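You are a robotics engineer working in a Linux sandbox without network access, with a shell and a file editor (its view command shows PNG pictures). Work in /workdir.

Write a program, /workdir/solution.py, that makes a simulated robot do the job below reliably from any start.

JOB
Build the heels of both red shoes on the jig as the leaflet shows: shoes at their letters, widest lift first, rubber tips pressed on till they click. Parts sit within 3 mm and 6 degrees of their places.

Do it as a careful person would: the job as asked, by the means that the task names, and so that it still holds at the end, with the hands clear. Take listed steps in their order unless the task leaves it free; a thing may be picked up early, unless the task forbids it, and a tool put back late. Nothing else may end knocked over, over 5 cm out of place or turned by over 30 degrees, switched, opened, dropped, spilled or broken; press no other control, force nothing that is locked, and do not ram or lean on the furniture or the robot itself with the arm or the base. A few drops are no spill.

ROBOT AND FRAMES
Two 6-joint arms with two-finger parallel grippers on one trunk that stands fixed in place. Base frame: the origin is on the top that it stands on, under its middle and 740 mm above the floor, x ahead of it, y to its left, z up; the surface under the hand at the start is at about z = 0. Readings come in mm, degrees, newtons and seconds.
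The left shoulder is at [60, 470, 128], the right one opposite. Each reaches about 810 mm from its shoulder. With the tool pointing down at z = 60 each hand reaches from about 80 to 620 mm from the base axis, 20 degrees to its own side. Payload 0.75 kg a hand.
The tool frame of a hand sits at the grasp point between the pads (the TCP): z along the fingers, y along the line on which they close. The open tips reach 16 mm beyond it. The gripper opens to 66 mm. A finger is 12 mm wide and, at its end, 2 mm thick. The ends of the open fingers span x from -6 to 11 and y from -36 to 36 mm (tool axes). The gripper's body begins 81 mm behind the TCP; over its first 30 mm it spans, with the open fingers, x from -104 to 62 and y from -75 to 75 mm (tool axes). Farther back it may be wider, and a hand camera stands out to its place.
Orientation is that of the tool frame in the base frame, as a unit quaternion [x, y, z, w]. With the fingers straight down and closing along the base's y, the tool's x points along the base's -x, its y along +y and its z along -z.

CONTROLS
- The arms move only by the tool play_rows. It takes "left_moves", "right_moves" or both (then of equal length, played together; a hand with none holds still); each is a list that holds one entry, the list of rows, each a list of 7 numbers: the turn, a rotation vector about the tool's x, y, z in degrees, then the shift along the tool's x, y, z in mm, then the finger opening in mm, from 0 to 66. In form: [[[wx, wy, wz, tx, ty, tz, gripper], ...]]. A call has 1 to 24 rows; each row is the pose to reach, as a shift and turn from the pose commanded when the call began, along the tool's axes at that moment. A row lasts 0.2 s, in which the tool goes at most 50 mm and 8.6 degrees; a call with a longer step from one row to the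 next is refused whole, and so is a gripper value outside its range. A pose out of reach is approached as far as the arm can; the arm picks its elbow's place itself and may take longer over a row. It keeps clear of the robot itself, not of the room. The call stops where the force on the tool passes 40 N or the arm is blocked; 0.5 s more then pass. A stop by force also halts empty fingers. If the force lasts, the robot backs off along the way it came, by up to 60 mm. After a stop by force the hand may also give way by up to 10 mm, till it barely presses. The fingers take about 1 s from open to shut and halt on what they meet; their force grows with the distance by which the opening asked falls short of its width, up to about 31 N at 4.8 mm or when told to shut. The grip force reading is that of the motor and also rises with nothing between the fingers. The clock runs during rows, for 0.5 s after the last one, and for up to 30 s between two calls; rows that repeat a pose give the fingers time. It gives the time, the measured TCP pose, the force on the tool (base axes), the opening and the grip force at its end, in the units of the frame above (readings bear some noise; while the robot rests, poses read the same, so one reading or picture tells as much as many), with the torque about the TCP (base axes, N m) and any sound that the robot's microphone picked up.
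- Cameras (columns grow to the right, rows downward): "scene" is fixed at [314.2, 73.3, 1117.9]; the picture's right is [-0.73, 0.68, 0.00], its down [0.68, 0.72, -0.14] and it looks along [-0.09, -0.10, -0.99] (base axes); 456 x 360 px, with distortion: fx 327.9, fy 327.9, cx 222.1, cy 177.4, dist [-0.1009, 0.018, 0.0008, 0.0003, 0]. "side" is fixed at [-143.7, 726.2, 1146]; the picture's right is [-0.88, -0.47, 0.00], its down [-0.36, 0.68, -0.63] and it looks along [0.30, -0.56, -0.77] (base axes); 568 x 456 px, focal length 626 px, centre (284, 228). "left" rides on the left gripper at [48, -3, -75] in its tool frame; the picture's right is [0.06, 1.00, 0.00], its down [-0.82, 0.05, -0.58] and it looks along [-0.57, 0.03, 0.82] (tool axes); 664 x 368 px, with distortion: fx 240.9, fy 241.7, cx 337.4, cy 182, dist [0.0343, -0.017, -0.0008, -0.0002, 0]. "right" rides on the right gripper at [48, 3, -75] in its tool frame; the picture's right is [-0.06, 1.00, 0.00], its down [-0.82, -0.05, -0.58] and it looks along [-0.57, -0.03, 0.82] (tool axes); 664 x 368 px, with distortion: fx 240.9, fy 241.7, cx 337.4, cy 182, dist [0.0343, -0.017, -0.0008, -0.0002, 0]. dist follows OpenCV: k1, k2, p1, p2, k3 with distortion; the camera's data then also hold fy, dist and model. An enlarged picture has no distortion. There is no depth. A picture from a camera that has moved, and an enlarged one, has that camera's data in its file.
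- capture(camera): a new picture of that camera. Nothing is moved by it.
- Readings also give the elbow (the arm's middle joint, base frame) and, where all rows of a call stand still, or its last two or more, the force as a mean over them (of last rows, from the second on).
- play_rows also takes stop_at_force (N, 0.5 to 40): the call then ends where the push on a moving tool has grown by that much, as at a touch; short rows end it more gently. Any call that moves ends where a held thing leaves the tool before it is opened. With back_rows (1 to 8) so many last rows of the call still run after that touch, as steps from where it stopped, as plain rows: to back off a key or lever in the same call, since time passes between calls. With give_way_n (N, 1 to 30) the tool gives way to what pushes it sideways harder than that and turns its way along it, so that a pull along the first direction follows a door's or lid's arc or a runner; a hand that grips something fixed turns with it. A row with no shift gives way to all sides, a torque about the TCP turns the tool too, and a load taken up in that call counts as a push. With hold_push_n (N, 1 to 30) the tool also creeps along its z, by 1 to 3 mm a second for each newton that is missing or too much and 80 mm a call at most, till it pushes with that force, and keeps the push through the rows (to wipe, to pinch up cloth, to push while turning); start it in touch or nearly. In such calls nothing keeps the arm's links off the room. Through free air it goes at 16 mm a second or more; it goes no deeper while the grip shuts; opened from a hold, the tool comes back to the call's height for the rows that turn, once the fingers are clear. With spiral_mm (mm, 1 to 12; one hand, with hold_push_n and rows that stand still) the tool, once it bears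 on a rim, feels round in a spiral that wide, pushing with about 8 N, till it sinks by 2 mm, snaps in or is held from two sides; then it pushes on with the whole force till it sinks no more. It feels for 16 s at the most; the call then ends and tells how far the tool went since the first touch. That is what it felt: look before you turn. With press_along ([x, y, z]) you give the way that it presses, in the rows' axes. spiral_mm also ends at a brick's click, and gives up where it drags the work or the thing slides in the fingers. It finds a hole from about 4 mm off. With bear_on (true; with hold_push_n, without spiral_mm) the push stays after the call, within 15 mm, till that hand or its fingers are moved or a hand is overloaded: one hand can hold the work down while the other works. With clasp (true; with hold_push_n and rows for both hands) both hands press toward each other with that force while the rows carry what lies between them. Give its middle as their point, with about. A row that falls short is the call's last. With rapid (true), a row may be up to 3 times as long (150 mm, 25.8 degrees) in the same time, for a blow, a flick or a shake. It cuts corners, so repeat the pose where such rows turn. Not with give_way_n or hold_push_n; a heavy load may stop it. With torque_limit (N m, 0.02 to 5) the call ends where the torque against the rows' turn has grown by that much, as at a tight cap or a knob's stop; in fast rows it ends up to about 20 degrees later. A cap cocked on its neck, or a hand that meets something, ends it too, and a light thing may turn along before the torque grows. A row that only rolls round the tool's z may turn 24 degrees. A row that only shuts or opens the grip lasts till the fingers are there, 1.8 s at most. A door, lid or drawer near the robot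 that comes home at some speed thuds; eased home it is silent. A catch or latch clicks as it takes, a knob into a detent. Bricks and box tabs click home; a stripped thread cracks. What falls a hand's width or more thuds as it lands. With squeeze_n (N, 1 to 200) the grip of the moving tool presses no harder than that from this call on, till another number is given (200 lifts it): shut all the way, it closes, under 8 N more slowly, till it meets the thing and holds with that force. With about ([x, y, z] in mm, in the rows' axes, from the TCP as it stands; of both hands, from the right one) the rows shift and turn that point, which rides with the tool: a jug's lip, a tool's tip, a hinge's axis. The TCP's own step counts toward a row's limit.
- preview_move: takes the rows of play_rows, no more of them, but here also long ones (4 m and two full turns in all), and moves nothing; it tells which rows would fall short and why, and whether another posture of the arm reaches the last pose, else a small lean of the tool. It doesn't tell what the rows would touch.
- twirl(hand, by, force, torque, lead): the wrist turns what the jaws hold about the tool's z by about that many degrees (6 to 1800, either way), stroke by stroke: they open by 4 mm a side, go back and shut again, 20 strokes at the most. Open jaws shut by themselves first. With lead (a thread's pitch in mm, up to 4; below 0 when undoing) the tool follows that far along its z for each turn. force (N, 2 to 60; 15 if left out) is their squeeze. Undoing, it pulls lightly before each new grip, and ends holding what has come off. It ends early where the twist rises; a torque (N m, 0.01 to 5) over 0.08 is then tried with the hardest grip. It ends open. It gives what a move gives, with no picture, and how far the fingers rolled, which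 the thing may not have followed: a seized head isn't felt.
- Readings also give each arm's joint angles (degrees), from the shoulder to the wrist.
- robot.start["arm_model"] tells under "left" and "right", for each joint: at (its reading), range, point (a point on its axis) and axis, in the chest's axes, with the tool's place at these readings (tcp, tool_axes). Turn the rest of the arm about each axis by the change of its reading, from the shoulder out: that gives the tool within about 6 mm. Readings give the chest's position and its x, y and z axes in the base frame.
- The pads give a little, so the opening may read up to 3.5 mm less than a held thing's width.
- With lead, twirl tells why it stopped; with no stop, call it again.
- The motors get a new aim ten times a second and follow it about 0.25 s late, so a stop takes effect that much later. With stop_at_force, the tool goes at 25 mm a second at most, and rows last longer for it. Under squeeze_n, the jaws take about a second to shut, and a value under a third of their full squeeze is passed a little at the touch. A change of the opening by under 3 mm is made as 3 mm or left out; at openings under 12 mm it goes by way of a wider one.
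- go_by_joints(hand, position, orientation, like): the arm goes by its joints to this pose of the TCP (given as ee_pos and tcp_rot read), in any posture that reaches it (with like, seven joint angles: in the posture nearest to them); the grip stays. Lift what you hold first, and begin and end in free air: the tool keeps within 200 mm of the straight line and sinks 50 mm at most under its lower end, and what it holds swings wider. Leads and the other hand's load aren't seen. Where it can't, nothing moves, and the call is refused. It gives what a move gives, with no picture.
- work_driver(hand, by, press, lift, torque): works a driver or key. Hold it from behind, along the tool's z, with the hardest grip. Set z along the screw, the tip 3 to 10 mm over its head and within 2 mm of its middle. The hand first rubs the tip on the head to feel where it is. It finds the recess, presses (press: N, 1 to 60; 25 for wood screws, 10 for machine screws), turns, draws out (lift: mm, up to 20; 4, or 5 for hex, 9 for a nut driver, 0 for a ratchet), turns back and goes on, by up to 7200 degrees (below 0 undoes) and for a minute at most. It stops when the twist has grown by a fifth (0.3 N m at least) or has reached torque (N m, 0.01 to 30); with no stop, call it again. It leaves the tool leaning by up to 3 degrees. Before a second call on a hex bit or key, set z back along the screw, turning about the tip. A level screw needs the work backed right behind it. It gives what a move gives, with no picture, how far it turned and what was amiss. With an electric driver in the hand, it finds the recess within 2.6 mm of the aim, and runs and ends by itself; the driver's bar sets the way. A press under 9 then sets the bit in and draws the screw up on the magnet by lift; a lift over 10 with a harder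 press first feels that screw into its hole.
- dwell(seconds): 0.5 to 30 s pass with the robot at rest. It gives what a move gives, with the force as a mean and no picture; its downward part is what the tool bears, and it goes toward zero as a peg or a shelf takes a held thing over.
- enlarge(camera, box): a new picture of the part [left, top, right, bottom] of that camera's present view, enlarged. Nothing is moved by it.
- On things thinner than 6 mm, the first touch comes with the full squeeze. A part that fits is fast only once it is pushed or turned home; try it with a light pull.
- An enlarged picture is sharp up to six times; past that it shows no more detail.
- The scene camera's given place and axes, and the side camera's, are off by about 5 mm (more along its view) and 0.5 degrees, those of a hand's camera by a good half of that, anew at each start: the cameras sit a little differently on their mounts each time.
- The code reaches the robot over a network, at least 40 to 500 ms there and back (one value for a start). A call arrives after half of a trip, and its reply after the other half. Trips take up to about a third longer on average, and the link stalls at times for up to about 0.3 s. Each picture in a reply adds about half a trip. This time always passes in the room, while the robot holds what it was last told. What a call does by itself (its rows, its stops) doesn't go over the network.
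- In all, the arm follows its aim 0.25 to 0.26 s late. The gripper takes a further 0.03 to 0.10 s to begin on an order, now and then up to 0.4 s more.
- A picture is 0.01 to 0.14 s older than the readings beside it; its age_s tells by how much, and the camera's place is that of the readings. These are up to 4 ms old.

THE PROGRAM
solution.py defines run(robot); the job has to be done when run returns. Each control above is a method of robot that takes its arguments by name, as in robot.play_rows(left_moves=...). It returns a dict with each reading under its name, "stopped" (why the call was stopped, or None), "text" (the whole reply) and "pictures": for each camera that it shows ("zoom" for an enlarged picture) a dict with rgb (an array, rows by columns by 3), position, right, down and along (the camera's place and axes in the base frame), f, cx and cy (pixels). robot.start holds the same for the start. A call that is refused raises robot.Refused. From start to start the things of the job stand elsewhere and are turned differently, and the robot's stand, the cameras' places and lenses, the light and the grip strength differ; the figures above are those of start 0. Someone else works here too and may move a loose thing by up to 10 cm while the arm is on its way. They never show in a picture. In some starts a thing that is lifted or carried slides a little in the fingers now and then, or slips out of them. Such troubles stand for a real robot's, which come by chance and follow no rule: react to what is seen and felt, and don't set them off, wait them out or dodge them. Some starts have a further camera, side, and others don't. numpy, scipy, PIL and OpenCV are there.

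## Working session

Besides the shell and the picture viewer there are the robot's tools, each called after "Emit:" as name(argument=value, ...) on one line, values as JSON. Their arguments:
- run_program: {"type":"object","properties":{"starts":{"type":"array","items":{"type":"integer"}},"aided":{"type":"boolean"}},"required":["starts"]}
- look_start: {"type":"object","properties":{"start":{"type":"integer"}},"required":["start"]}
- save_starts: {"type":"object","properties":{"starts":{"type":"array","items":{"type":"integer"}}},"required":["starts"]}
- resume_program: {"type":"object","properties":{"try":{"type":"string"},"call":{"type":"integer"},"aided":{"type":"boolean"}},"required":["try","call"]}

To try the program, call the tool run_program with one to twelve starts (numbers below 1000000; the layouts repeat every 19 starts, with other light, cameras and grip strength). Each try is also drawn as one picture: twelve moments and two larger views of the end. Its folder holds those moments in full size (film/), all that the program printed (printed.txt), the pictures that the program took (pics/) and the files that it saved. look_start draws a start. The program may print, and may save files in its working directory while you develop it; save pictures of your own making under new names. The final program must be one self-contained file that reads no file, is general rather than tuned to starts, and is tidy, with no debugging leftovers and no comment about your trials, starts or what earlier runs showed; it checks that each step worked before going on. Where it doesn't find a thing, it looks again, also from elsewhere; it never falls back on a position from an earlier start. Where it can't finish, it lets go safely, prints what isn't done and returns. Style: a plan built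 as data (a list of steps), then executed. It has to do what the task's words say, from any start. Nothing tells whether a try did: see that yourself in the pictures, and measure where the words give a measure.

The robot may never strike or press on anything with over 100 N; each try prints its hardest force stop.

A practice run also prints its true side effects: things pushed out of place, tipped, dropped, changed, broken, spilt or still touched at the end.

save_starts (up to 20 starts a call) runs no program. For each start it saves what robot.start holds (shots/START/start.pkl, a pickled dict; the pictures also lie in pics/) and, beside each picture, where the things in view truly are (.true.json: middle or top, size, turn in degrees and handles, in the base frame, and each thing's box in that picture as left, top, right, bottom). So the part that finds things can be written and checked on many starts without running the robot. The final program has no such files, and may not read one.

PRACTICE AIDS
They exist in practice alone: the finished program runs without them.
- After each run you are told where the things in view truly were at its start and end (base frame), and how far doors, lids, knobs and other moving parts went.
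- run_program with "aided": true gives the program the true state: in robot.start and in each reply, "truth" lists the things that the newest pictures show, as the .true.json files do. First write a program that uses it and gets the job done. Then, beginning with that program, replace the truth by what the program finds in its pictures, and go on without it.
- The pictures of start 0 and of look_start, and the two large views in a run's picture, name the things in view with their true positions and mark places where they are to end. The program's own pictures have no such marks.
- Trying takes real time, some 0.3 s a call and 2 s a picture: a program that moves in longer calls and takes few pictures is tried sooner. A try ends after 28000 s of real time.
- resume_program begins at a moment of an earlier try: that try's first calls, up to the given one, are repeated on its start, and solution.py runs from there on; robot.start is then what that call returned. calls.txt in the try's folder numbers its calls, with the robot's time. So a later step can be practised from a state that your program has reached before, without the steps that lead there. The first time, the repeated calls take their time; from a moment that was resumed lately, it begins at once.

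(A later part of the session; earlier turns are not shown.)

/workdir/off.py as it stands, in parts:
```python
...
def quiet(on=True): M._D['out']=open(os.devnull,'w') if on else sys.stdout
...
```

```bash
cd /workdir && cat src/f_job.py | sed -n 420,700p
```

```text
                verify(rest() + 3)
        arm.let_go(base)
        arm.set_grip(OPEN)
        arm.rise(hover + 30 - max(rest(), 0))

    # ------------------------------------------------------------ the shoes

    def first_with_room(self, side, places):
        """The first of these places at which the hand that holds the shoe has room, else the roomiest."""
        arm, shoe = self.arms[side], self.shoes[side]
        return max(places, key=lambda place: min(self.room_for(arm, spot(place) @ inv(shoe.value), UP, shoe), -2))

    def seats(self, side):
        """Where a shoe that is held by its waist can go: the jig, or else its stand to be taken anew."""
        return [self.shoes[side].place, self.stand_of(side)]

    def landings(self, side, up):
        """Where a shoe that is held by sole and instep can go, so that its waist comes within reach.

        It can be laid on the free table. With its outer side up that does not suffice: then it has
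        to be stood beside its peg.
        """
        sign, (board, stand) = SIDES[side], self.stand_of(side)
        standing = stand @ pose(*TOE, yaw=-12 * sign, pitch=-3) @ inv(pose(*TOE))
        lying = pose(*np.multiply(LANDING, [1, sign, 1]), 90 * up - 30 * sign, 4, 68 * up) @ inv(SHOE_MIDDLE)
        return [(board, standing)] * int(up == sign) + [(None, lying)]

    def take_shoe(self, side):
        """Takes a shoe by its waist or, if it lies on its side among other things, by sole and instep."""
        arm, shoe = self.arms[side], self.shoes[side]
        up = np.sign(shoe.pose[2, 1])
        landings = self.landings(side, up)
        if norm(((shoe.pose - spot(landings[-1])) @ SHOE_MIDDLE)[:3, 3]) < 70:
            landings.pop()
        if tilt(shoe.pose) > 48 and landings:
            grasp = self.choose_grasp(arm, shoe, instep_grasps(side, up), landings)
            self.pick(arm, shoe, lambda: shoe.pose @ grasp, 50)
        else:
            grasp = self.choose_grasp(arm, shoe, waist_grasps(side), self.seats(side))
            self.pick(arm, shoe, lambda: shoe.pose @ grasp, 32)
        arm.rise(70, SHOE_WEIGHT)
        self.boards[side].loosen(spread(0, 1.5, 4, 0))
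        arm.flex.loosen(FLEX)

    def lay_out(self, side):
        arm, shoe = self.arms[side], self.shoes[side]
        landing = spot(self.first_with_room(side, self.landings(side, -np.sign(shoe.value[2, 1]))))
        self.travel(arm, raised(landing, 35) @ inv(shoe.value), UP, 20)
        self.look(arm)
        arm.advance(landing @ inv(shoe.value), extra=3)
        arm.let_go()
        arm.set_grip(OPEN)
        arm.move(backed(arm.pose, 70))
        shoe.found = False

    def on_jig(self, side):
        across, above, turn = misfit(self.shoes[side])
        return self.shoes[side].found and across < 4 and abs(above) < 3.5 and turn < 2.5

    def mount_shoe(self, side):
        arm, shoe = self.arms[side], self.shoes[side]
        if not arm.load:
            if shoe.parent is self.jig and shoe.found and not self.on_jig(side):
                self.regain(side, self.jig)
            self.locate(side, shoe)
            if self.on_jig(side):
                return
            self.take_shoe(side)
        if abs(shoe.value[1, 1]) < 0.6:
            self.lay_out(side)
            raise Setback(f"the {shoe.name} has yet to be taken by its waist")
        self.require(arm, shoe)
        base, own = self.first_with_room(side, self.seats(side))
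        self.travel(arm, base.pose @ own @ pose(-95, 110 * SIDES[side], 60) @ inv(shoe.value), UP, 20)
        if base not in self.look(arm, base):
            self.regain(side, base)
            raise Setback(f"the {base.name} was not where it had been")
        arm.move(raised(base.pose @ own, 55) @ inv(shoe.value), pace=20)
        aim = own @ pose(*np.multiply(SPINDLE_AIM, [1, SIDES[side]]))
        self.set_down(arm, (base, aim), SPINDLE_DEPTH + 7, lambda: -1, 20, 6)
        shoe.suppose(own, SEATED, base)

    def check_shoe(self, side):
        """Looks at the shoe from above and, if that leaves doubt, from the side."""
        arm, shoe = self.arms[side], self.shoes[side]
        for aside in (20, 70):
            self.travel(arm, levelled(shoe.pose) @ hand_pose(-15, aside * SIDES[side], 85, lean=5))
            shoe.found = shoe in self.look(arm, shoe)
            if self.on_jig(side):
                return
        raise Setback(f"the {shoe.name} does not sit on the jig")

    # ------------------------------------------------------------ the lifts and tips

    def on_pins(self, side, name):
        part = self.parts[side, name]
        across, above, turn = misfit(part)
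        widest, highest = (TIP_LEEWAY, PERCH + 2.7) if name == TIP else (2.5, 6)
        return part.found and across < widest and -4 < above < highest and turn < 10

    def easy_lean(self, side):
        """The fingers lean where that spares the arm a stretch over the heel."""
        over_heel = self.shoes[side].pose @ hand_pose(10, 0, 50)
        return 20 * (self.arms[side].angles_for(over_heel)[2] < LEAST_BEND)

    def take_part(self, side, name):
        """Takes a part from its block, off the pins, or from wherever else it has come to lie."""
        arm, part, lean = self.arms[side], self.parts[side, name], self.easy_lean(side)
        widest = OPEN
        if abs(part.pose[2, 3] - BLOCK_HEIGHT) < 3.5 and tilt(part.pose) < 4 and abs(heading(part.pose)) < 25:
            grasp = pinch(0 if name == TIP else -2.5, lean)
        elif norm((part.pose - spot(part.place))[:3, 3]) < 40:
            grasp, widest = pinch(2.5, lean), 2 * PARTS[name][2] + 1.9
        else:
            grasp = self.choose_grasp(arm, part, loose_grasps(lean), [part.place])
        self.pick(arm, part, lambda: (levelled(part.pose) if tilt(part.pose) < 4 else part.pose) @ grasp, 17, widest)
        arm.rise(35)

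    def add_part(self, side, name):
        arm, shoe, part = self.arms[side], self.shoes[side], self.parts[side, name]
        seat = part.place[1]
        if not arm.load:
            self.locate(side, part)
            if self.on_pins(side, name) and part not in self.refused:
                return
            self.refused.discard(part)
            self.take_part(side, name)
        self.require(arm, part)

        def rest():
            """The height at which the fingertips still clear the layer below."""
            tips = np.array([(x, sign * arm.width / 2, FINGER_REACH) for x in FINGERTIP for sign in (1, -1)])
            return max(name == TIP, -placed(inv(part.value), tips)[:, 2].min()) + 0.5

        hover = PIN_HEIGHT + 5 - seat[2, 3]
        if name == TIP:
            self.set_down(arm, part.place, hover, rest, 36, TIP_LEEWAY)
            part.suppose(raised(seat, PERCH), spread(1.5, 1.5, 0.8, 0.8), shoe)
        else:
            self.set_down(arm, (shoe, seat @ pose(*next(self.aims[part]))), hover, rest, 36, 3.5)
            part.suppose(seat, spread(0.4, 1, 0.4, 0.4), shoe)

    def check_part(self, side, name):
        """Looks at the heel from above and, if that leaves doubt, from the side."""
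        arm, shoe, part = self.arms[side], self.shoes[side], self.parts[side, name]
        for aside in (0, 45):
            view = spot(part.place) @ pose(y=aside * SIDES[side]) @ pinch(38, self.easy_lean(side))
            if norm((arm.pose - view)[:3, 3]) > 30:
                self.travel(arm, view)
            self.require(arm, shoe)
            part.found = self.see(part, self.leeways(arm, part))
            if self.on_pins(side, name):
                return
        raise Setback(f"the {part.name} does not sit on the pins")

    def press_tip(self, side):
        arm, shoe, tip = self.arms[side], self.shoes[side], self.parts[side, TIP]

        def goal(height):
            return shoe.pose @ pose(z=misfit(tip)[1] + height) @ tip.place[1] @ PRESS_POINT @ inv(arm.fingers.value)

        def clicked():
            return "snap" in arm.sounds or "click" in arm.sounds

        if tip in self.clicked and self.on_pins(side, TIP):
            return
        self.clicked.discard(tip)
        if tip in self.refused or not self.on_pins(side, TIP):
            self.add_part(side, TIP)
            self.check_part(side, TIP)
        arm.set_grip(0)
        self.line_up(arm, lambda: goal(6), [])
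        arm.sounds = ""
        self.refused.add(tip)
        try:
            arm.advance(goal(-1.5))
            arm.push(PRESS_FORCES, lambda: clicked() or arm.force[2] > 31)
        finally:
            if clicked():
                self.clicked.add(tip)
                self.refused.discard(tip)
            shoe.loosen(spread(1, 1, 0.5, 0.3))
            tip.suppose(raised(tip.place[1], PERCH * (not clicked())), spread(1, 1, 0.6, 1), shoe)
        arm.rise(40)
        arm.set_grip(OPEN)

    def check_tip(self, side):
        tip = self.parts[side, TIP]
        self.check_part(side, TIP)
        if tip not in self.clicked:
            raise Setback(f"the {tip.name} has not clicked home")

    # ------------------------------------------------------------ after a setback

    def back_off(self, side):
        """Frees the hand, and trusts the arm's calibration a little less."""
        arm = self.arms[side]
        arm.flex.loosen(FLEX)
        if not arm.load:
            if arm.pose[2, 3] < TRAVEL_HEIGHT - 20:
                arm.move(backed(arm.pose, 35))
            arm.set_grip(OPEN)

    def put_back(self, side):
        """Puts what the hand holds back where it was taken."""
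        arm = self.arms[side]
        self.travel(arm, raised(self.sources[side], 40), UP, 20)
        arm.advance(self.sources[side])
        arm.let_go().found = False
        arm.set_grip(OPEN)

    def recover(self, side):
        """Gets ready for another attempt; a shoe that has gone out of sight may have moved with the jig."""
        arm, shoe = self.arms[side], self.shoes[side]
        if arm.load and not any(arm.load in self.look(arm) for _ in range(2)):
            self.put_back(side)
        self.back_off(side)
        if shoe.parent is self.jig and not (shoe.found and self.jig.found):
            self.regain(side, self.jig)

    def give_up(self, side):
        if self.arms[side].load:
            self.put_back(side)
        self.back_off(side)
        self.park(side)


Step = namedtuple("Step", "text action check subject")

PLAN = ([Step(f"clear the {side} hand", Job.park, None, (side,)) for side in SIDES]
        + [Step(f"calibrate the {side} camera", Job.calibrate, None, (side,)) for side in SIDES]
        + [Step(f"find the things on the {side}", Job.survey, None, (side,)) for side in reversed(SIDES)]
        + [Step(f"set the {side} shoe on the jig", Job.mount_shoe, Job.check_shoe, (side,)) for side in SIDES]
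        + [Step(f"put the {name} on the {side} shoe", Job.add_part, Job.check_part, (side, name))
           for name in PARTS if name != TIP for side in SIDES]
        + [step for side in SIDES for step in (
            Step(f"put the {TIP} on the {side} shoe", Job.add_part, Job.check_part, (side, TIP)),
            Step(f"press the {side} tip home", Job.press_tip, Job.check_tip, (side,)))]
        + [Step(f"make sure of the {side} shoe", Job.mount_shoe, Job.check_shoe, (side,)) for side in reversed(SIDES)]
        + [Step(f"clear the {side} hand", Job.park, None, (side,)) for side in SIDES])
ATTEMPTS = 12


def carry_out(job, step):
    """Works at a step till its check passes; gives None, or what kept it from being done."""
    side, trouble = step.subject[0], None
    for _ in range(ATTEMPTS):
        try:
            if abs(job.arms[OTHER[side]].pose[1, 3]) < 250:
                job.park(OTHER[side])
            if trouble:
                job.recover(side)
            step.action(job, *step.subject)
            if step.check:
                step.check(job, *step.subject)
            return None
        except Setback as setback:
            trouble = setback
            print(f"Setback at '{step.text}': {setback}")
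    return trouble


def run(robot):
    job = Job(robot)
    for number, step in enumerate(PLAN):
        trouble = carry_out(job, step)
        if trouble:
            print("Stopped:", trouble)
            print("Not done:", "; ".join(later.text for later in PLAN[number:] if later.check))
            for side in SIDES:
                carry_out(job, Step("let go", Job.give_up, None, (side,)))
            return
    print("Both heels are built.")
```

```bash
cd /workdir && cat dbg.py && cat src/a_geometry.py && cat sb.sh q.sh && ls runs | tail -30
```

```text
# ================= development appendix
import pickle as _pk, time as _time, traceback as _tb
np.set_printoptions(precision=1, suppress=True, linewidth=200)
_D = dict(log=[], n=-1, img=None, job=None, out=None, t0=_time.process_time(), draw=True, stop=None, dir='.')
def _say(*a):
    print(*a, file=_D['out'], flush=True)
def _p(T):
    return '%s ypr%s' % (T[:3, 3], Rotation.from_matrix(T[:3, :3]).as_euler('ZYX', degrees=True))
class _Rec:
    def __init__(s, r):
        s._r = r; s.start = r.start; s.Refused = r.Refused
    def __getattr__(s, k):
        def f(**kw):
            r = getattr(s._r, k)(**kw); _D['log'].append((k, kw, r)); return r
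        return f
def _flush():
    if _D['img'] is not None and _D['draw']: cv2.imwrite(_D['dir'] + '/v%03d.jpg' % _D['n'], _D['img'][:, :, ::-1], [1, 88])
    _D['img'] = None
def _wrap(cls, name):
    def deco(g):
        f = getattr(cls, name); setattr(cls, name, lambda *a, **k: g(f, *a, **k))
    return deco
@_wrap(Arm, 'photograph')
def _(f, s):
    _flush(); p = f(s); _D['n'] += 1; p.n = _D['n']
    raw = _D['log'][-1][2]['pictures'][s.side]['rgb']
    im = cv2.resize(raw, None, fx=2, fy=2, interpolation=cv2.INTER_CUBIC)
    for c in cv2.findContours(cv2.resize(p.free, None, fx=2, fy=2), cv2.RETR_LIST, cv2.CHAIN_APPROX_SIMPLE)[0]: cv2.polylines(im, [c], True, (90, 90, 255), 1)
    _D['img'] = im; _say('PIC', _D['n'], s.side, 'call', len(_D['log']), 'tool', _p(s.pose @ pose(pitch=180)), 'cpu %.0f' % (_time.process_time() - _D['t0'])); return p
def _draw(s, fit, ok):
    shown = s.visible(fit.pose)
    if not len(shown): return
    pts, px, nn, _ = s.picture.edges(s.shape, fit.pose, shown); off, con = s.picture.nearest_edges(px, nn, s.shape.painted[shown], 1.5, s.picture.tint(s.shape, fit.pose))
    good = (abs(off) < .7 + .25 * 241 / pts[:, 2]) & (con > s.picture.faint)
    if ok: _D.setdefault('res', []).append((s.thing.name, s.picture.n, fit.pose, shown, off, con))
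    for u, g in zip(px, good): cv2.circle(_D['img'], tuple(np.int32((u * 2 + .5) * 16)), 18, ((0, 255, 255) if g else (255, 0, 255)) if ok else (255, 255, 0), -1, cv2.LINE_AA, 4)
@_wrap(Sighting, 'attempt')
def _(f, s, rnd, wanted):
    fit = f(s, rnd, wanted); s.wanted = wanted
    if fit is None:
        if wanted: _say('   ', s.thing.name, 'no fit')
    elif not credible(fit):
        _say('    -', s.thing.name, 'n%d sup%.2f sur%.0f col%.2f' % (fit.count, fit.support, fit.surprise, fit.colour))
        if s.thing.found or s.thing.name[-4:] in ('shoe', 'oard', 'jig'): _draw(s, fit, False)
    return fit
@_wrap(Sighting, 'accept')
def _(f, s, fit):
    old = s.thing.value; f(s, fit); _draw(s, fit, True); t = s.thing
    if getattr(s, 'wanted', True) and 'fingers' not in t.name or fit.surprise > 15 or fit.support < .7:
        v = t.value if not isinstance(t.parent, Arm) else pose(pitch=180) @ t.value
        _say('    +', t.name, 'n%d sup%.2f sur%.0f col%.2f' % (fit.count, fit.support, fit.surprise, fit.colour) + ' WIDE%.0f' % s.leeway[1] * bool(s.leeway[1] > 1) + ' FLEX' * (s.moved is not t), 'in', getattr(t.parent, 'name', 'hand' if t.parent else 'room'), _p(v), 'sd', np.sqrt(np.diag(t.belief.cov)[t.at]))
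@_wrap(Arm, 'play')
def _(f, s, aims):
  try: return f(s, aims)
  finally:
    y = s.reply
    _say('  play', s.side, len(aims), 't%.0f' % y['clock'], _p(s.pose @ pose(pitch=180)), 'trail', s.reading[:3, 3] - s.aim[:3, 3], 'F', s.force, 'w', s.width, y['stopped'] or '', *[f'{k}={v}' for k, v in y.items() if 'sound' in k or 'hear' in k])
def _tell(name):
    @_wrap(Job, name)
    def _(f, s, *a, **k):
        r = f(s, *a, **k); _say(' ==', name, r); return r
_tell('hunt')
@_wrap(Setback, '__init__')
def _(f, s, t):
    f(s, t); _say('SETBACK', t, 'call', len(_D['log'])); _D.setdefault('sb', []).append(t[:70])
@_wrap(Job, 'choose_grasp')
def _(f, s, *a):
    r = f(s, *a); _say(' == grasp', _p(r @ pose(pitch=180))); return r
@_wrap(Arm, 'advance')
def _(f, s, goal, *a, **k):
    r = f(s, goal, *a, **k); _say(' == advance %.1f' % r, 'miss', (s.pose - goal)[:3, 3]); return r
def _named(j):
    N = {t.name: t for t in j.things}
    for d, a in j.arms.items(): N.update({d + ' ' + k: getattr(a, k) for k in ('stand', 'bias', 'flex', 'camera', 'fingers')}); N[d] = a
    return N
def _snap(j):
    I = {id(v): k for k, v in _named(j).items()}; ix = lambda o: None if o is None else I[id(o)]; B = j.belief.blocks
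    return dict(cov=j.belief.cov.astype(np.float32), names=[ix(b) for b in B], blocks=[(b.value.copy(), ix(getattr(b, 'parent', None)), getattr(b, 'found', None)) for b in B],
                arms={d: (a.angles.copy(), a.reading.copy(), a.remainder.copy(), a.width, ix(a.load)) for d, a in j.arms.items()})
def _restore(j, S):
    N = _named(j); N[None] = None; names = S.get('names')
    if not names:
        LR = ('left', 'right'); names = [d + ' ' + k for d in LR for k in ('stand', 'bias', 'flex', 'camera', 'fingers')] + ['jig'] + [d + ' ' + k for k in ('board', 'shoe') for d in LR] + [d + ' ' + k for d in LR for k in PARTS]
        N.update({i: N[k] for i, k in enumerate(names + list(LR))}); S = dict(S, arms=dict(zip(LR, S['arms'])))
    at = np.concatenate([np.arange(N[k].at.start, N[k].at.stop) for k in names]); j.belief.cov = np.eye(len(j.belief.cov)); j.belief.cov[np.ix_(at, at)] = S['cov']
    for k, (v, p, f) in zip(names, S['blocks']):
        b = N[k]; b.value = v.copy()
        if isinstance(b, Frame): b.parent = N[p]
        if f is not None: b.found = f
    for d, (q, r, m, w, l) in S['arms'].items(): a = N[d]; a.angles, a.reading, a.remainder, a.width, a.load = q, r, m, w, N[l]
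@_wrap(Job, 'look')
def _(f, s, arm, *w, **k):
    a = _snap(s); n = _D['n'] + 1
    try: return f(s, arm, *w, **k)
    finally: _D.setdefault('snaps', {})[n] = (arm.side, [t.name for t in w], a, _snap(s))
@_wrap(Scene, '__init__')
def _(f, s, r):
    f(s, r); _D['job'] = s
def _step(st):
    def g(*a):
        if _D['stop'] and _D['stop'] in st.text: raise KeyboardInterrupt
        _say('STEP', st.text, 'call', len(_D['log'])); return st.action(*a)
    return st._replace(action=g)
PLAN = [_step(s) for s in PLAN]
_run = run
def run(robot):
    _D['out'] = open(_D['dir'] + '/trace.txt', 'w')
    try: _run(_Rec(robot))
    except KeyboardInterrupt: pass
    except Exception: _say(_tb.format_exc()); print(_tb.format_exc()[-600:])
    _flush()
    for a in _D['job'].arms.values(): _say(a.side, 'bias', a.bias.value, 'mount', log(inv(a.lens) @ a.camera.value), 'fingers', log(a.fingers.value), 'stand', log(a.stand.value), 'lag', a.lag, 'slack', a.slack)
    if _D['dir'] == '.': _pk.dump(dict(start=robot.start, log=_D['log'], res=_D.get('res'), snaps=_D.get('snaps')), open('rec.pkl', 'wb'))
_D['drops'] = {}; _D['rows'] = 0
def _drop_test(names, lo=3, hi=36):
    "opens the fingers once while each of these things is carried"
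    rnd = np.random.default_rng()
    _D['drops'] = {n: int(rnd.integers(lo, hi)) for n in names}
    @_wrap(Arm, 'play')
    def _(f, s, aims):
        if not s.load: _D['rows'] = 0
        k = _D['drops'].get(s.load.name if s.load else None)
        if k is None or _D['rows'] + len(aims) <= k:
            _D['rows'] += len(aims) * bool(s.load); return f(s, aims)
        k -= _D['rows']; thing = s.load; del _D['drops'][thing.name]
        if k: f(s, aims[:k])
        s.load = None; s.grip = min(s.width + 12, OPEN); f(s, aims[k:k + 1] * 3); s.load = thing; s.grip = 0
        _say('DROP', thing.name, 'from', _p(thing.pose), 'call', len(_D['log'])); f(s, [s.aim])

def _lay_test(sides, way):
    "lets these shoes topple once; way 1 = outer side up"
    rnd = np.random.default_rng(); left = list(sides)
    @_wrap(Job, 'take_shoe')
    def _(f, s, side):
        f(s, side)
        if side not in left: return
        left.remove(side); arm, shoe, sign = s.arms[side], s.shoes[side], SIDES[side]
        for k in range(3000):
            w = way or rnd.choice([1, -1])
            G = pose(rnd.uniform(120, 380), s.jig.pose[1, 3] + sign * rnd.uniform(40, 260), 78, rnd.uniform(-180, 180), 8, 38 * sign * w) @ inv(SHOE_MIDDLE); T = G @ inv(shoe.value)
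            P = placed(G, np.r_[shoe.shape.points[::4], [(0, 0, -80), (30, 0, -80), (80, 0, -50)]]); gap = P[:, 2].min() - 8
            for t in s.things:
                if t.found and t is not shoe:
                    own = placed(inv(t.pose), P); gap = min(gap, np.min([(own @ pl[:, :3].T + pl[:, 3]).max(axis=1) for pl in t.shape.solids]))
            if gap > 3 and norm(P[:, :2], axis=1).min() > 110 and s.room_for(arm, T, UP, shoe) > 0 and abs(arm.angles_for(T)[5]) < 150: break
        s.travel(arm, raised(T, 60), None, 20); arm.move(T, pace=15); arm.let_go(); arm.set_grip(OPEN); arm.move(backed(arm.pose, 60), pace=20)
        _say('DROP', shoe.name, 'from', _p(G), k, 'call', len(_D['log'])); shoe.found = False; s.tried.clear(); raise Setback('test')

def _move_test(only=False):
    "acts as if things had been moved, by shifting where they are believed to be"
    rnd = np.random.default_rng()
    def shift(things, about, dx, dy, yaw):
        c = about.pose[:3, 3] * [1, 1, 0]; M = pose(*(c + [dx, dy, 0]), yaw=yaw) @ pose(*-c)
        for t in things: t.value = (inv(t.parent.pose) if t.parent else np.eye(4)) @ M @ t.pose
        _say('MOVE', [t.name for t in things], dx, dy, yaw)
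    pm = lambda: rnd.choice([1, -1])
    todo = {'set the right shoe on the jig': lambda j: shift([j.shoes['right']], j.shoes['right'], 35 * pm(), -75, 20 * pm()),
            'set the left shoe on the jig': lambda j: shift([j.jig], j.jig, -rnd.uniform(20, 60), rnd.uniform(-50, 50), 10 * pm()),
            'put the cream lift on the right shoe': lambda j: shift([j.parts['right', 'cream lift']], j.parts['right', 'cream lift'], 42 * pm(), -40, 20 * pm()),
            'put the orange lift on the left shoe': lambda j: shift([j.boards['left']] + [j.parts['left', n] for n in list(PARTS)[2:]], j.boards['left'], 40 * pm(), 45, 8 * pm()),
            'put the grey lift on the right shoe': lambda j: shift([j.jig], j.jig, -rnd.uniform(20, 60), rnd.uniform(-50, 50), 8 * pm())}
    if only: todo = {k: v for k, v in todo.items() if k in ('set the left shoe on the jig', 'put the grey lift on the right shoe')}; todo['put the brown lift on the left shoe'] = lambda j: shift([j.jig], j.jig, rnd.uniform(-25, 25), rnd.uniform(-25, 25), 4 * pm()); todo['make sure of the left shoe'] = lambda j: shift([j.jig], j.jig, rnd.uniform(-60, 30), rnd.uniform(-70, 70), 8 * pm())
    def wrap(st):
        def g(j, *a):
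            if st.text in todo: todo.pop(st.text)(j)
            return st.action(j, *a)
        return st._replace(action=g)
    PLAN[:] = [wrap(s) for s in PLAN]
"""Builds the heels of both red shoes on the heeling jig.

Each hand works on the shoe and the parts of its own side. The hand cameras fit outline models of
the things to every picture, and one Kalman filter turns these fits into the poses of the things and
the errors of the arms. The job itself is the list PLAN at the end of the file.

Lengths are in mm, angles in degrees. A pose is a 4 x 4 matrix; a twist is a turn and a shift.
"""
from collections import namedtuple
from functools import cached_property
from itertools import cycle

import cv2
import numpy as np
from numpy.linalg import inv, norm
from scipy.spatial import ConvexHull
from scipy.spatial.transform import Rotation

DEG = np.pi / 180
UP = np.array([0.0, 0.0, 1.0])
SIDES = {"right": -1, "left": 1}
OTHER = {"right": "left", "left": "right"}


class Setback(Exception):
    """A step did not work out."""


# ---------------------------------------------------------------- geometry

def compose(rotation, shift):
    result = np.eye(4)
    result[:3, :3], result[:3, 3] = rotation, shift
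    return result


def pose(x=0.0, y=0.0, z=0.0, yaw=0.0, pitch=0.0, roll=0.0):
    return compose(Rotation.from_euler("ZYX", [yaw, pitch, roll], degrees=True).as_matrix(), [x, y, z])


def hand_pose(x, y, z, lean=0.0, yaw=0.0):
    """The tool pointing down, its fingers leaning ahead by lean."""
    return pose(x, y, z, yaw, 180 - lean)


def raised(frame, height):
    return pose(z=height) @ frame


def backed(frame, distance):
    return frame @ pose(z=-distance)


def heading(frame):
    return np.arctan2(frame[1, 0], frame[0, 0]) / DEG


def levelled(frame):
    return pose(*frame[:3, 3], yaw=heading(frame))


def tilt(frame):
    return np.arccos(np.clip(frame[2, 2], -1, 1)) / DEG


def turn_of(frame):
    return Rotation.from_matrix(frame[:3, :3]).as_rotvec(degrees=True)


def turned(frames, vectors):
    return vectors @ np.swapaxes(frames[..., :3, :3], -1, -2)


def placed(frames, points):
    return turned(frames, points) + frames[..., None, :3, 3]


def unit(vectors):
    return vectors / (norm(vectors, axis=-1, keepdims=True) + 1e-12)


def skew(vectors):
    return np.cross(np.eye(3), vectors[..., None, :])


def screw_terms(turns):
    """The rotation for these turns, and the matrix that takes a twist's shift to the pose's."""
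    cross = skew(turns * DEG)
    square = cross @ cross
    angle = np.maximum(norm(turns, axis=-1) * DEG, 1e-4)[..., None, None]
    sine, versine = np.sin(angle) / angle, (1 - np.cos(angle)) / angle ** 2
    return (np.eye(3) + sine * cross + versine * square,
            np.eye(3) + versine * cross + (1 - sine) / angle ** 2 * square)


def exp(twists):
    rotation, sweep = screw_terms(twists[..., :3])
    result = np.zeros(twists.shape[:-1] + (4, 4))
    result[..., :3, :3], result[..., :3, 3:], result[..., 3, 3] = rotation, sweep @ twists[..., 3:, None], 1
    return result


def log(frame):
    turn = turn_of(frame)
    return np.r_[turn, np.linalg.solve(screw_terms(turn)[1], frame[:3, 3])]


def adjoint(frame):
    """Takes twists from the frame's axes to those of its parent."""
    result = np.zeros((6, 6))
    result[:3, :3] = result[3:, 3:] = frame[:3, :3]
    result[3:, :3] = DEG * skew(frame[:3, 3]) @ frame[:3, :3]
    return result


def offset(frame, goal, way=UP):
    """How far a pose is from its goal: across the given way, along it, and in degrees."""
    shift = frame[:3, 3] - goal[:3, 3]
    return norm(np.cross(shift, way)), shift @ way, norm(turn_of(inv(frame) @ goal))


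def stages(length):
    """Fractions of a way of this many steps, setting off and arriving gently."""
    steps = np.arange(int(np.ceil(length)) + 2)
    speeds = np.minimum(np.minimum(steps, steps[::-1]) * 0.35 + 0.35, 1)
    return np.cumsum(speeds) / speeds.sum()


def between(start, end, pace):
    """Poses on the straight way from start to end, at most pace apart."""
    turn, shift = turn_of(inv(start) @ end), end[:3, 3] - start[:3, 3]
    return [compose(start[:3, :3] @ Rotation.from_rotvec(turn * part, degrees=True).as_matrix(),
                    start[:3, 3] + shift * part) for part in stages(max(norm(shift) / pace, norm(turn) / 6))]


#!/bin/bash
# sb.sh RUN : setbacks with their steps
for f in /workdir/runs/$1*/trace.txt; do echo -n "$(basename $(dirname $f)): "; awk '/^STEP/{s=$0; sub(/STEP /,"",s); sub(/ call.*/,"",s)} /^PIC/{p=$2} /^SETBACK/{t=$0; sub(/SETBACK /,"",t); sub(/ call.*/,"",t); printf "[%s: %s @%s] ", s, t, p} /== hunt False/{h++} END{print "hunts failed",h+0}' $f | sed 's/the //g'; done
#!/bin/bash
# q.sh RUNDIR pattern nbefore nafter [occurrence]
n=$(grep -n "$2" /workdir/runs/$1/trace.txt | sed -n "${5:-1}p" | cut -d: -f1)
sed -n "$((n-$3)),$((n+$4))p" /workdir/runs/$1/trace.txt | sed 's/  */ /g; s/\[ /[/g; s/ \]/]/g; s/ cpu.*//; s/ sd .*//; s/ call [0-9]*//; s/ tool \[.*//; s/; the commanded.*//; s/(the readings.*//' | cut -c1-150
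034_start205
034_start210
035_start202
035_start205
035_start210
035_start63
036_start300
036_start301
036_start302
036_start303
036_start304
036_start305
036_start306
036_start307
036_start308
036_start309
036_start310
036_start311
037_start310
037_start311
037_start320
037_start324
037_start325
037_start328
037_start329
037_start330
037_start334
037_start335
037_start337
037_start341
```

```bash
cd /workdir && cat > t78.py <<'E'
import glob,re,sys,collections,numpy as np
rows=[]
for d in sorted(glob.glob('runs/03[2-7]_*')):
    try: L=open(d+'/trace.txt').read().split('\n')
    except: continue
    steps=[i for i,l in enumerate(L) if l.startswith('STEP')]+[len(L)]
    for a,b in zip(steps,steps[1:]):
        m=re.match(r'STEP put the (.*) on the (\w+) shoe',L[a])
        if not m: continue
        name=m[2]+' '+m[1]
        adv=[(i,float(L[i].split()[2])) for i in range(a,b) if L[i].startswith(' == advance')]
        sb=[L[i][8:60] for i in range(a,b) if L[i].startswith('SETBACK')]
        rows.append((d[5:],name,[x for _,x in adv],sb))
for kind in ['brown','cream','orange','grey','rubber']:
    v=np.array([r[2][1] for r in rows if kind in r[1] and len(r[2])>1 and not r[3]])
    v2=np.array([r[2][2] for r in rows if kind in r[1] and len(r[2])>2 and not r[3]])
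    print(kind,len(v),np.percentile(v,[0,5,50,95,99,100]).round(1), len(v2), np.percentile(v2,[0,50,95,100]).round(1) if len(v2) else '')
for r in rows:
    if r[3] or max(r[2][1:],default=0)>2.2: print(r)
E
python t78.py; ./q.sh 037_start334 "STEP put the grey lift on the right" 0 60
```

```text
brown 68 [-3.3 -2.3 -0.2  0.7  1.   1.6] 68 [-0.9  0.1  0.7  8.2]
cream 68 [-6.6 -2.5  0.   0.7  3.3  8.7] 64 [-0.9  0.   0.7  1. ]
orange 68 [-2.6 -1.8 -0.2  0.6  1.1  1.2] 66 [-1.2 -0.   0.6  8.3]
grey 57 [-1.2 -0.8  0.1  0.8  0.8  0.9] 0 
rubber 59 [-1.2 -1.   0.   0.6  0.7  0.7] 0 
('032_start153', 'right cream lift', [-0.8, 9.5], ['the right cream lift did not go on call 160'])
('032_start153', 'right grey lift', [-0.6], ['the right shoe is not where it was call 259'])
('032_start156', 'right grey lift', [0.5], ['the right shoe is not where it was call 277'])
('032_start160', 'right cream lift', [-1.1], ['the right shoe is not where it was call 151'])
('032_start160', 'left orange lift', [0.6], ['the left shoe is not where it was call 233'])
('032_start160', 'right grey lift', [-0.9], ['the right shoe is not where it was call 274'])
('032_start161', 'left grey lift', [0.7], ['the left shoe is not where it was call 254'])
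('034_start205', 'left brown lift', [4.6, -0.0, 8.2], [])
('034_start205', 'left cream lift', [], ['the left arm was stopped in row 3 (left hand): the f'])
('034_start205', 'left cream lift', [4.4], ['the left arm was stopped in row 1 (left hand): the f'])
('034_start205', 'left cream lift', [0.6, 8.7], [])
('034_start205', 'left orange lift', [4.7, 0.3, 8.3], [])
('034_start205', 'left grey lift', [1.4, 7.2], ['the left grey lift did not go on call 274'])
('034_start205', 'left grey lift', [7.4], ['the left grey lift did not go on call 288'])
('034_start205', 'left grey lift', [7.3], ['the left grey lift did not go on call 298'])
('034_start205', 'left grey lift', [6.8], ['the left grey lift did not go on call 308'])
('034_start205', 'left grey lift', [9.3], ['the left grey lift did not go on call 318'])
('034_start205', 'left grey lift', [7.9], ['the left grey lift did not go on call 328'])
('034_start205', 'left grey lift', [7.8], ['the left grey lift did not go on call 340'])
('034_start205', 'left grey lift', [7.8], ['the left grey lift did not go on call 350'])
('034_start205', 'left grey lift', [7.8], ['the left grey lift did not go on call 362'])
('034_start205', 'left grey lift', [8.0, 1.5], ['the left grey lift did not go on call 372'])
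('034_start210', 'right orange lift', [0.2], ['the right orange lift is not where it was call 186'])
('034_start210', 'right grey lift', [-1.6, 2.5], ['the right grey lift is not where it was call 236'])
('034_start210', 'right grey lift', [-0.1], ['the right grey lift is not where it was call 263'])
('034_start210', 'right grey lift', [], ['the right grey lift is not where it was call 265'])
('034_start210', 'right grey lift', [], ['the right shoe is not where it was call 271'])
('034_start210', 'right grey lift', [], ['the right grey lift is not where it was call 278'])
('034_start210', 'right grey lift', [], ['the right grey lift is not in the fingers call 281'])
('034_start210', 'right grey lift', [], ['the right arm was out of reach call 292'])
('034_start210', 'right grey lift', [], ['the right arm was out of reach call 297'])
('034_start210', 'right grey lift', [], ['the right arm was out of reach call 302'])
('034_start210', 'right grey lift', [], ['the right arm was out of reach call 305'])
('035_start210', 'right cream lift', [-0.7, 11.0], ['the right cream lift did not go on call 168'])
('036_start310', 'left cream lift', [], ['the left cream lift was not found call 187'])
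('036_start310', 'left cream lift', [], ['the left cream lift was not found call 216'])
('036_start310', 'left cream lift', [], ['the left cream lift was not found call 243'])
('036_start310', 'left cream lift', [], ['the left cream lift was not found call 272'])
('036_start310', 'right grey lift', [-0.6, 7.0], ['the right grey lift did not go on call 393'])
('036_start311', 'right grey lift', [0.8, 10.4], ['the right grey lift did not go on call 249'])
('036_start311', 'right grey lift', [10.5], ['the right grey lift did not go on call 259'])
('036_start311', 'right grey lift', [10.1], ['the right grey lift did not go on call 269'])
('036_start311', 'right grey lift', [10.3], ['the right grey lift did not go on call 281'])
('036_start311', 'right grey lift', [10.0], ['the right grey lift did not go on call 291'])
('036_start311', 'right grey lift', [9.9], ['the right grey lift did not go on call 301'])
('036_start311', 'right grey lift', [9.9], ['the right grey lift did not go on call 311'])
('036_start311', 'right rubber tip', [-0.5, 1.1], ['the right rubber tip did not go on call 367'])
('037_start334', 'right grey lift', [-1.4, 4.8], ['the right grey lift does not sit on the pins call 25'])
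('037_start334', 'right grey lift', [], ['the right grey lift is not where it was call 264'])
('037_start334', 'right grey lift', [], ['the right grey lift is not where it was call 274'])
('037_start334', 'right grey lift', [], ['the right grey lift lies where the hand cannot take '])
('037_start334', 'right grey lift', [], ['the right grey lift lies where the hand cannot take '])
('037_start334', 'right grey lift', [], ['the right grey lift lies where the hand cannot take '])
('037_start334', 'right grey lift', [], ['the right grey lift lies where the hand cannot take '])
('037_start334', 'right grey lift', [], ['the right grey lift lies where the hand cannot take '])
('037_start334', 'right grey lift', [], ['the right grey lift lies where the hand cannot take '])
('037_start334', 'right grey lift', [], ['the right grey lift lies where the hand cannot take '])
('037_start334', 'right grey lift', [], ['the right grey lift lies where the hand cannot take '])
('037_start334', 'right grey lift', [], ['the right grey lift lies where the hand cannot take '])
('037_start335', 'right rubber tip', [0.5, 2.4], ['the right rubber tip did not go on call 293'])
('037_start341', 'right rubber tip', [0.2, 1.3], ['the right rubber tip did not go on call 300'])
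STEP put the grey lift on the right shoe
 play right 18 t453 [336.4 -206.5 82.] ypr[3.8 -19.7 0.3] trail [0.2 4.3 2.7] F [-0.2 -0.4 1.6] w 65.9 
PIC 85 right
 + right grey lift n66 sup0.88 sur2 col0.63 in room [353.7 -205.3 17.2] ypr[5.6 -0.2 -0.1]
 play right 10 t456 [352. -205.1 50.2] ypr[5.6 -20.2 -0.1] trail [0.7 4.3 4.9] F [-0.1 0.6 0.8] w 65.9 
PIC 86 right
 + right grey lift n66 sup0.91 sur2 col0.62 in room [353.5 -204.9 17.5] ypr[5.7 0.1 0.1]
 play right 7 t459 [355.6 -205.7 30.] ypr[5.7 -19.5 -0.8] trail [-0.8 2.6 2.8] F [-0.9 -0.6 1.2] w 65.9 
 == advance -1.4 miss [-1.8 -1.8 -2.2]
PIC 87 right
 + right grey lift n66 sup0.91 sur2 col0.59 in room [353.6 -205. 17.6] ypr[5.8 0.1 -0.]
 play right 1 t461 [355.8 -205.2 29.7] ypr[5.5 -19.5 -0.5] trail [-0.6 3. 2.6] F [-1.1 -0.5 4.3] w 42.6 
 play right 8 t463 [355.7 -205.9 63.3] ypr[5.8 -19.2 -0.9] trail [-3.4 -1.5 -8.] F [-0.2 0.2 -3.] w 42.6 
PIC 88 right
 + right grey lift n56 sup0.95 sur2 col0.48 in hand [-6.4 -0.6 -10.5] ypr[0.4 19.9 0.9]
 play right 26 t470 [252.5 23.2 173.3] ypr[0.5 -20.3 -2.] trail [-1.3 2.6 2.8] F [0.3 2.7 3.4] w 42.6 
PIC 89 right
 + right grey lift n56 sup0.95 sur1 col0.55 in hand [-6.5 -0.6 -10.3] ypr[0.5 20. 1.]
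 + right shoe n77 sup0.99 sur1 col0.21 in jig [-83.8 -52.5 111.7] ypr[0. -0.3 -0.2]
 play right 10 t474 [252. 22.8 162.] ypr[0.1 -20.3 -1.] trail [-0.7 2.9 2.8] F [-0.6 -1.2 1.8] w 42.6 
PIC 90 right
 + right grey lift n56 sup0.96 sur0 col0.52 in hand [-6.6 -0.6 -10.2] ypr[0.6 20. 1.]
 + right shoe n99 sup0.98 sur3 col0.25 in jig [-83.8 -52.5 111.7] ypr[0. -0.3 -0.2]
 play right 10 t477 [250.3 21.2 159.] ypr[0.2 -19.8 -1.8] trail [-2.2 1.5 -0.2] F [-2. -5.9 -1.4] w 42.6 
PIC 91 right
 + right grey lift n56 sup0.96 sur0 col0.51 in hand [-6.6 -0.7 -10.2] ypr[0.5 20. 0.9]
 + right shoe n104 sup1.00 sur0 col0.28 in jig [-83.8 -52.5 111.7] ypr[0. -0.3 -0.2]
 play right 10 t481 [250.6 23.5 163.1] ypr[0. -19.9 -0.3] trail [-2.6 2.9 1.9] F [0.4 2.7 2.3] w 42.6 
PIC 92 right
 + right grey lift n56 sup0.96 sur0 col0.50 in hand [-6.5 -0.7 -10.2] ypr[0.5 19.9 0.9]
 + right shoe n100 sup0.98 sur0 col0.27 in jig [-83.8 -52.5 111.6] ypr[0. -0.3 -0.2]
 play right 10 t484 [252.5 21.6 161.4] ypr[0.4 -20.2 -1.6] trail [-1.4 1.6 1.] F [-1.9 -6.7 -0.6] w 42.6 
PIC 93 right
 + right grey lift n56 sup0.96 sur0 col0.55 in hand [-6.5 -0.7 -10.2] ypr[0.5 19.9 0.8]
 + right shoe n91 sup0.98 sur1 col0.25 in jig [-83.8 -52.5 111.6] ypr[0. -0.3 -0.2]
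 play right 5 t486 [253.2 24.1 157.6] ypr[-0.2 -20.3 -0.7] trail [-0.4 3.6 5.8] F [-0.6 3.8 6.4] w 42.6 
 play right 3 t488 [253.1 25. 157.5] ypr[-0.1 -20.5 -0.] trail [-0.5 4.6 7.7] F [1.2 5.8 10.1] w 42.6 
 == advance 4.8 miss [1.6 2.4 4.8]
PIC 94 right
 + right grey lift n56 sup0.96 sur4 col0.53 in hand [-6.5 -0.7 -10.2] ypr[0.5 20.7 0.9]
 play right 1 t490 [253.1 23.5 152.2] ypr[0.1 -20.4 -0.7] trail [-0.6 3.1 2.6] F [0.4 2. 2.7] w 65.5 
 play right 8 t492 [254.2 24.2 183.4] ypr[0.7 -20.5 -0.6] trail [-1.4 0.4 -1.9] F [-1.6 -11. -3.8] w 65.5 
PIC 95 right
 + right shoe n100 sup0.89 sur1 col0.27 in jig [-83.7 -52.5 111.6] ypr[0. -0.3 -0.2]
 - jig n19 sup0.47 sur0 col0.17
 - right grey lift n66 sup0.05 sur0 col0.40
 + right grey lift n73 sup0.96 sur32 col0.57 WIDE5 in right shoe [1.8 2.9 31.2] ypr[-0.8 0.2 -26.8]
 play right 10 t496 [254.2 -21.9 180.9] ypr[0.6 -19.9 -1.] trail [-0.2 3.8 -7.4] F [1.3 9.7 0.8] w 65.5 
PIC 96 right
 + right shoe n83 sup0.98 sur1 col0.26 in jig [-83.7 -52.6 111.6] ypr[0. -0.3 -0.2]
 + right grey lift n63 sup1.00 sur1 col0.47 in right shoe [1.8 2.8 31.1] ypr[-0.8 0. -26.7]
SETBACK the right grey lift does not sit on the pins
 play right 1 t497 [253.6 -21.3 180.8] ypr[0.5 -20.1 -0.9] trail [-0.2 3.7 -7.4] F [1.4 8.3 1.7] w 65.5 
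STEP put the grey lift on the right shoe
 play right 32 t505 [231.5 58.9 191.3] ypr[77.7 -49.3 -100.] trail [-1.1 4.1 0.6] F [-0.3 -3.8 2.6] w 65.5 
PIC 97 right
 right grey lift no fit
 + right grey lift n40 sup0.57 sur5 col0.35 in right shoe [2.9 4.6 30.] ypr[-0.4 0.4 -26.3]
 play right 18 t512 [242.9 41.3 162.7] ypr[63.3 -49.3 -87.4] trail [-0.2 4.9 2.9] F [0.4 1.7 0.8] w 65.5 
PIC 98 right
 right grey lift no fit
```

```bash
cd /workdir && cat src/b_shapes.py | sed -n 1,241p | grep -n "PARTS\|PIN_HEIGHT\|LAYER\|BLOCK_HEIGHT\|TREAD" ; cat t77.py; cat off.py
```

```text
10:PARTS = {"brown lift": ("brown", 28.8, 26.5, 1.03), "cream lift": ("cream", 27.2, 24.75, 1.03),
18:LAYER, TIP_BODY, TREAD = 7.0, 7.4, 8.4
19:PIN_X, PIN_HEIGHT = 10.0, 32.5
37:BLOCK_HEIGHT = 16.0
150:    block = outline([-15.5, 14.5], 13, -13, BLOCK_HEIGHT - 0.5)
165:        shape.prism(circle(pin, 0, PIN_HEIGHT - 3, 2.55), circle(pin, 0, 3, 2.55), rims=False, corners=True)
185:    colour, length, width, flare = PARTS[name]
187:    top = outline(x, y, -y, TIP_BODY if name == TIP else LAYER)
191:            rib = outline([middle - 1.2, middle + 1.2], half, -half, TREAD)
195:            rim = circle(hole, 0, LAYER, 2.88, 10)
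import sys,off,numpy as np
M=off.M; off.quiet()
np.set_printoptions(precision=1,suppress=True,linewidth=220)
O=off.Off('037_start334'); j=O.at(96,True); arm=O.arm; part=O.T['right grey lift']
print(M._p(part.pose),'easy',j.easy_lean('right'),np.linalg.norm((part.pose-M.spot(part.place))[:3,3]))
for lean in (20,0,35):
  g=part.pose@M.pinch(2.5,lean)
  for d in (52,17,0):
    G=M.backed(g,d); a,r=arm.posture(G); print(lean,d,M._p(G@M.pose(pitch=180)),a,r,'room',j.clearance(G,part))
print(arm.limits)
"offline access to recorded looks:  O=Off('012'); j=O.at(n) (before look n) / O.at(n,True) (after); O.picture(n)"
import glob,pickle,sys,os,io,types,numpy as np,cv2
src=''.join(open(f).read() for f in sorted(glob.glob('/workdir/src/*.py')))+'\n\n'+open('/workdir/dbg.py').read()
M=types.ModuleType('prog'); sys.modules['prog']=M; exec(compile(src,'/workdir/tmp/prog.py','exec'),M.__dict__); open('/workdir/tmp/prog.py','w').write(src)
M._D.update(out=sys.stdout,dir='/workdir/tmp/off'); os.makedirs('/workdir/tmp/off',exist_ok=True)
def quiet(on=True): M._D['out']=open(os.devnull,'w') if on else sys.stdout
class Off:
    Refused=RuntimeError
    def __init__(s,run):
        s.dir=glob.glob(f'/workdir/runs/{run}*')[0]; R=pickle.load(open(s.dir+'/rec.pkl','rb')); s.R=R; s.start=R['start']; s.snaps=R.get('snaps') or {}
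        s.caps=[(k,kw,r) for k,kw,r in R['log'] if k=='capture']; s.job=M.Job(s)
    def capture(s,camera):
        M._D['log'].append(s.caps[s.n]); M._D['log'][:]=M._D['log'][-1:]; return s.caps[s.n][2]
    def at(s,n,after=False):
        M._flush(); s.n=n; M._D['n']=n-1; side,w,a,b=s.snaps[n]; M._restore(s.job,b if after else a); s.arm=s.job.arms[side]; s.T={t.name:t for t in s.job.things}; s.wanted=[s.T[x] for x in w]; return s.job
    def picture(s,n):
        s.at(n,True); s.job.picture=M.Picture(s.caps[n][2]['pictures'][s.arm.side],s.arm.camera,s.arm.fingers,s.arm.width); s.job.picture.n=n
        M._D['img']=cv2.resize(s.rgb(n),None,fx=2,fy=2,interpolation=cv2.INTER_CUBIC); M._D['n']=n; return s.job.picture
    def rgb(s,n): k,kw,r=s.caps[n]; return r['pictures'][kw['camera']]['rgb']
    def truth(s,n): return s.caps[n][2].get('truth')
```

```bash
cd /workdir && tail -qn2 runs/037_*/trace.txt | sed 's/.*\(lag.*\)/\1/; s/  */ /g' ; cat > t79.py <<'E'
import sys,off,numpy as np
M=off.M; off.quiet()
np.set_printoptions(precision=2,suppress=True,linewidth=220)
O=off.Off(sys.argv[1]); a,b=int(sys.argv[2]),int(sys.argv[3]); side=sys.argv[4]
j=O.at(a,True); arm=j.arms[side]
from scipy.spatial.transform import Rotation as R
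n=-1
aim=None
for i,(k,kw,r) in enumerate(O.R['log']):
    if k=='capture': n+=1; continue
    if a-1<=n<=b and side+'_moves' in kw:
        print(n,i,len(kw[side+'_moves'][0]),np.array(r[side+'_joint angles'])[M.JOINTS],r[side+'_ee_pos'],r[side+'_contact_force'],r[side+'_torque'], np.array(kw[side+'_moves'][0][-1])[:6])
E
python t79.py 037_start334 89 94 right
```

```text
lag [-0.4 0.2 0.5 0.2 -0.1 -0.1] slack [0.2 0.8 0.8 0.3 0.1 0. ]
lag [-0.3 0.5 0.1 0.1 0.1 -0.3] slack [0.3 0.3 1. 0.2 0.1 0.1]
lag [-0.5 0.1 0.6 0.4 -0.3 -0.4] slack [0.6 0.7 0.6 0.4 0. 0.3]
lag [-0.4 0.6 0.3 0.1 -0.1 -0.3] slack [0.5 0.9 0.9 0.2 0.1 0.2]
lag [-0.3 0.2 0.4 0.3 0. -0.5] slack [0.4 0.9 1. 0.4 0. 0.4]
lag [-0.4 0.8 0. 0.1 0.3 -0.6] slack [0.7 0.3 1.3 0.3 0.4 0.7]
lag [-0.5 -0.3 1.2 0.6 -0.5 -0.5] slack [0.2 1.2 0.6 0.4 0.2 0.6]
lag [-0.1 0.7 0.1 0. 0.1 -0.3] slack [0.4 0.3 1.1 0.2 0. 0.7]
lag [-0.4 -0.8 2. 0.3 -1. -0.4] slack [0.8 0.8 0.8 0.4 0.2 0.5]
lag [-0.4 0.4 0.2 0.1 -0.1 -0.5] slack [0.7 0.5 0.9 0.1 0.1 0.8]
lag [-0.5 -0.3 0.9 0.6 -0.4 -0.5] slack [0.4 0.6 1.2 0.3 0.3 0.2]
lag [-0.3 0.5 0.4 0.2 -0.1 -0.5] slack [0.5 0.9 0.6 0.3 0.3 0.4]
lag [-0.4 -0.2 1. 0.2 -0.5 -0.5] slack [0.7 0.9 0.8 0.2 0.1 0.7]
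lag [-0.3 0.5 0.3 0.2 -0.1 -0.1] slack [0.7 0.5 0.8 0.5 0.1 0.8]
lag [-0.3 0. 1. 0.2 -0.4 -0.3] slack [0.7 1. 0.7 0.3 0. 0.6]
lag [-0.3 0.5 0.2 -0. 0.2 -0.4] slack [0.8 0.7 0.9 0.2 0.1 0.7]
lag [-0.1 -1.7 3.7 1.4 0.4 2.1] slack [0.7 1.1 0.9 0.1 0. 0.9]
lag [-0.4 0.4 0.4 0.2 0. -0.3] slack [0.5 0.7 1. 0.2 0.2 0.4]
lag [-0.4 0.1 0.7 0.3 -0.3 -0.6] slack [0.7 0.6 0.9 0.2 0.2 0.7]
lag [-0.2 0.6 0.2 0.1 0.2 -0.3] slack [0.6 0.6 1. 0.3 0.2 0.4]
lag [-0.5 -0.3 1.3 0.7 -0.6 -0.5] slack [0.5 1. 0.8 0.2 0. 0.7]
lag [-0.5 0.5 0.2 0.2 0.1 -0.3] slack [0.8 0.6 0.8 0.2 0. 0.6]
lag [-0.2 0.2 0.4 -0. -0.2 -0.3] slack [0.4 0.7 0.9 0.3 0.2 0.6]
lag [-0.3 0.6 0.2 -0.3 0.1 -0.3] slack [0.6 0.6 1. 0.3 0.2 0. ]
88 239 24 [ 77.1  35.6  50.  -24.5  93.4  76.4] [257.8, 22.5, 178.2] [-0.7, -0.5, 1.5] [0.02, 0.02, 0.05] [   3.45   -1.67    8.41   28.22  225.81 -142.58]
88 240 2 [ 77.1  35.9  50.3 -24.7  93.3  76.6] [258.5, 22.2, 175.1] [0.3, 2.7, 3.4] [-0.09, -0.03, -0.02] [ 0.26 -0.05  0.08  0.11  0.08  2.84]
89 242 10 [ 76.9  34.9  53.9 -24.4  90.   77.7] [259.2, 22.0, 164.2] [-0.6, -1.2, 1.8] [0.05, 0.06, 0.06] [-0.73  0.12  0.08  4.3   0.41 10.03]
90 244 10 [ 77.   35.1  54.1 -24.1  90.5  77.7] [257.1, 20.2, 161.6] [-2.0, -5.9, -1.4] [0.0, 0.06, 0.1] [-0.02  0.22 -0.06  0.43 -0.39 -0.59]
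91 246 10 [ 76.9  34.4  54.4 -23.9  89.4  77.7] [257.3, 22.5, 165.3] [0.4, 2.7, 2.3] [-0.04, 0.07, 0.02] [-0.49 -0.16 -0.01 -1.16  0.74 -1.26]
92 248 10 [ 76.8  34.9  54.  -24.3  90.3  77.3] [259.1, 20.4, 163.9] [-1.9, -6.7, -0.6] [0.06, 0.03, 0.04] [ 0.35 -0.07 -0.06 -0.37 -0.73  0.71]
93 250 5 [ 76.8  35.   54.6 -24.4  89.   78. ] [260.2, 23.2, 159.7] [-0.6, 3.8, 6.4] [-0.11, 0.16, 0.04] [-0.39 -0.04  0.01  3.49  1.49  8.23]
93 251 3 [ 76.9  34.5  55.5 -24.5  87.8  78.2] [260.1, 24.2, 159.6] [1.2, 5.8, 10.1] [-0.08, 0.22, 0.04] [ 0.    0.   -0.    0.81  0.13  1.83]
94 253 1 [ 76.9  34.8  56.  -24.5  87.8  78.3] [260.0, 22.7, 154.5] [0.4, 2.0, 2.7] [-0.08, -0.02, 0.05] [ 0.  0. -0.  0. -0.  0.]
94 254 8 [ 76.8  35.   49.7 -24.5  93.1  75.6] [260.5, 22.9, 185.3] [-1.6, -11.0, -3.8] [0.07, -0.02, -0.01] [ -0.83  -0.39  -0.11 -15.35   0.7  -31.86]
```

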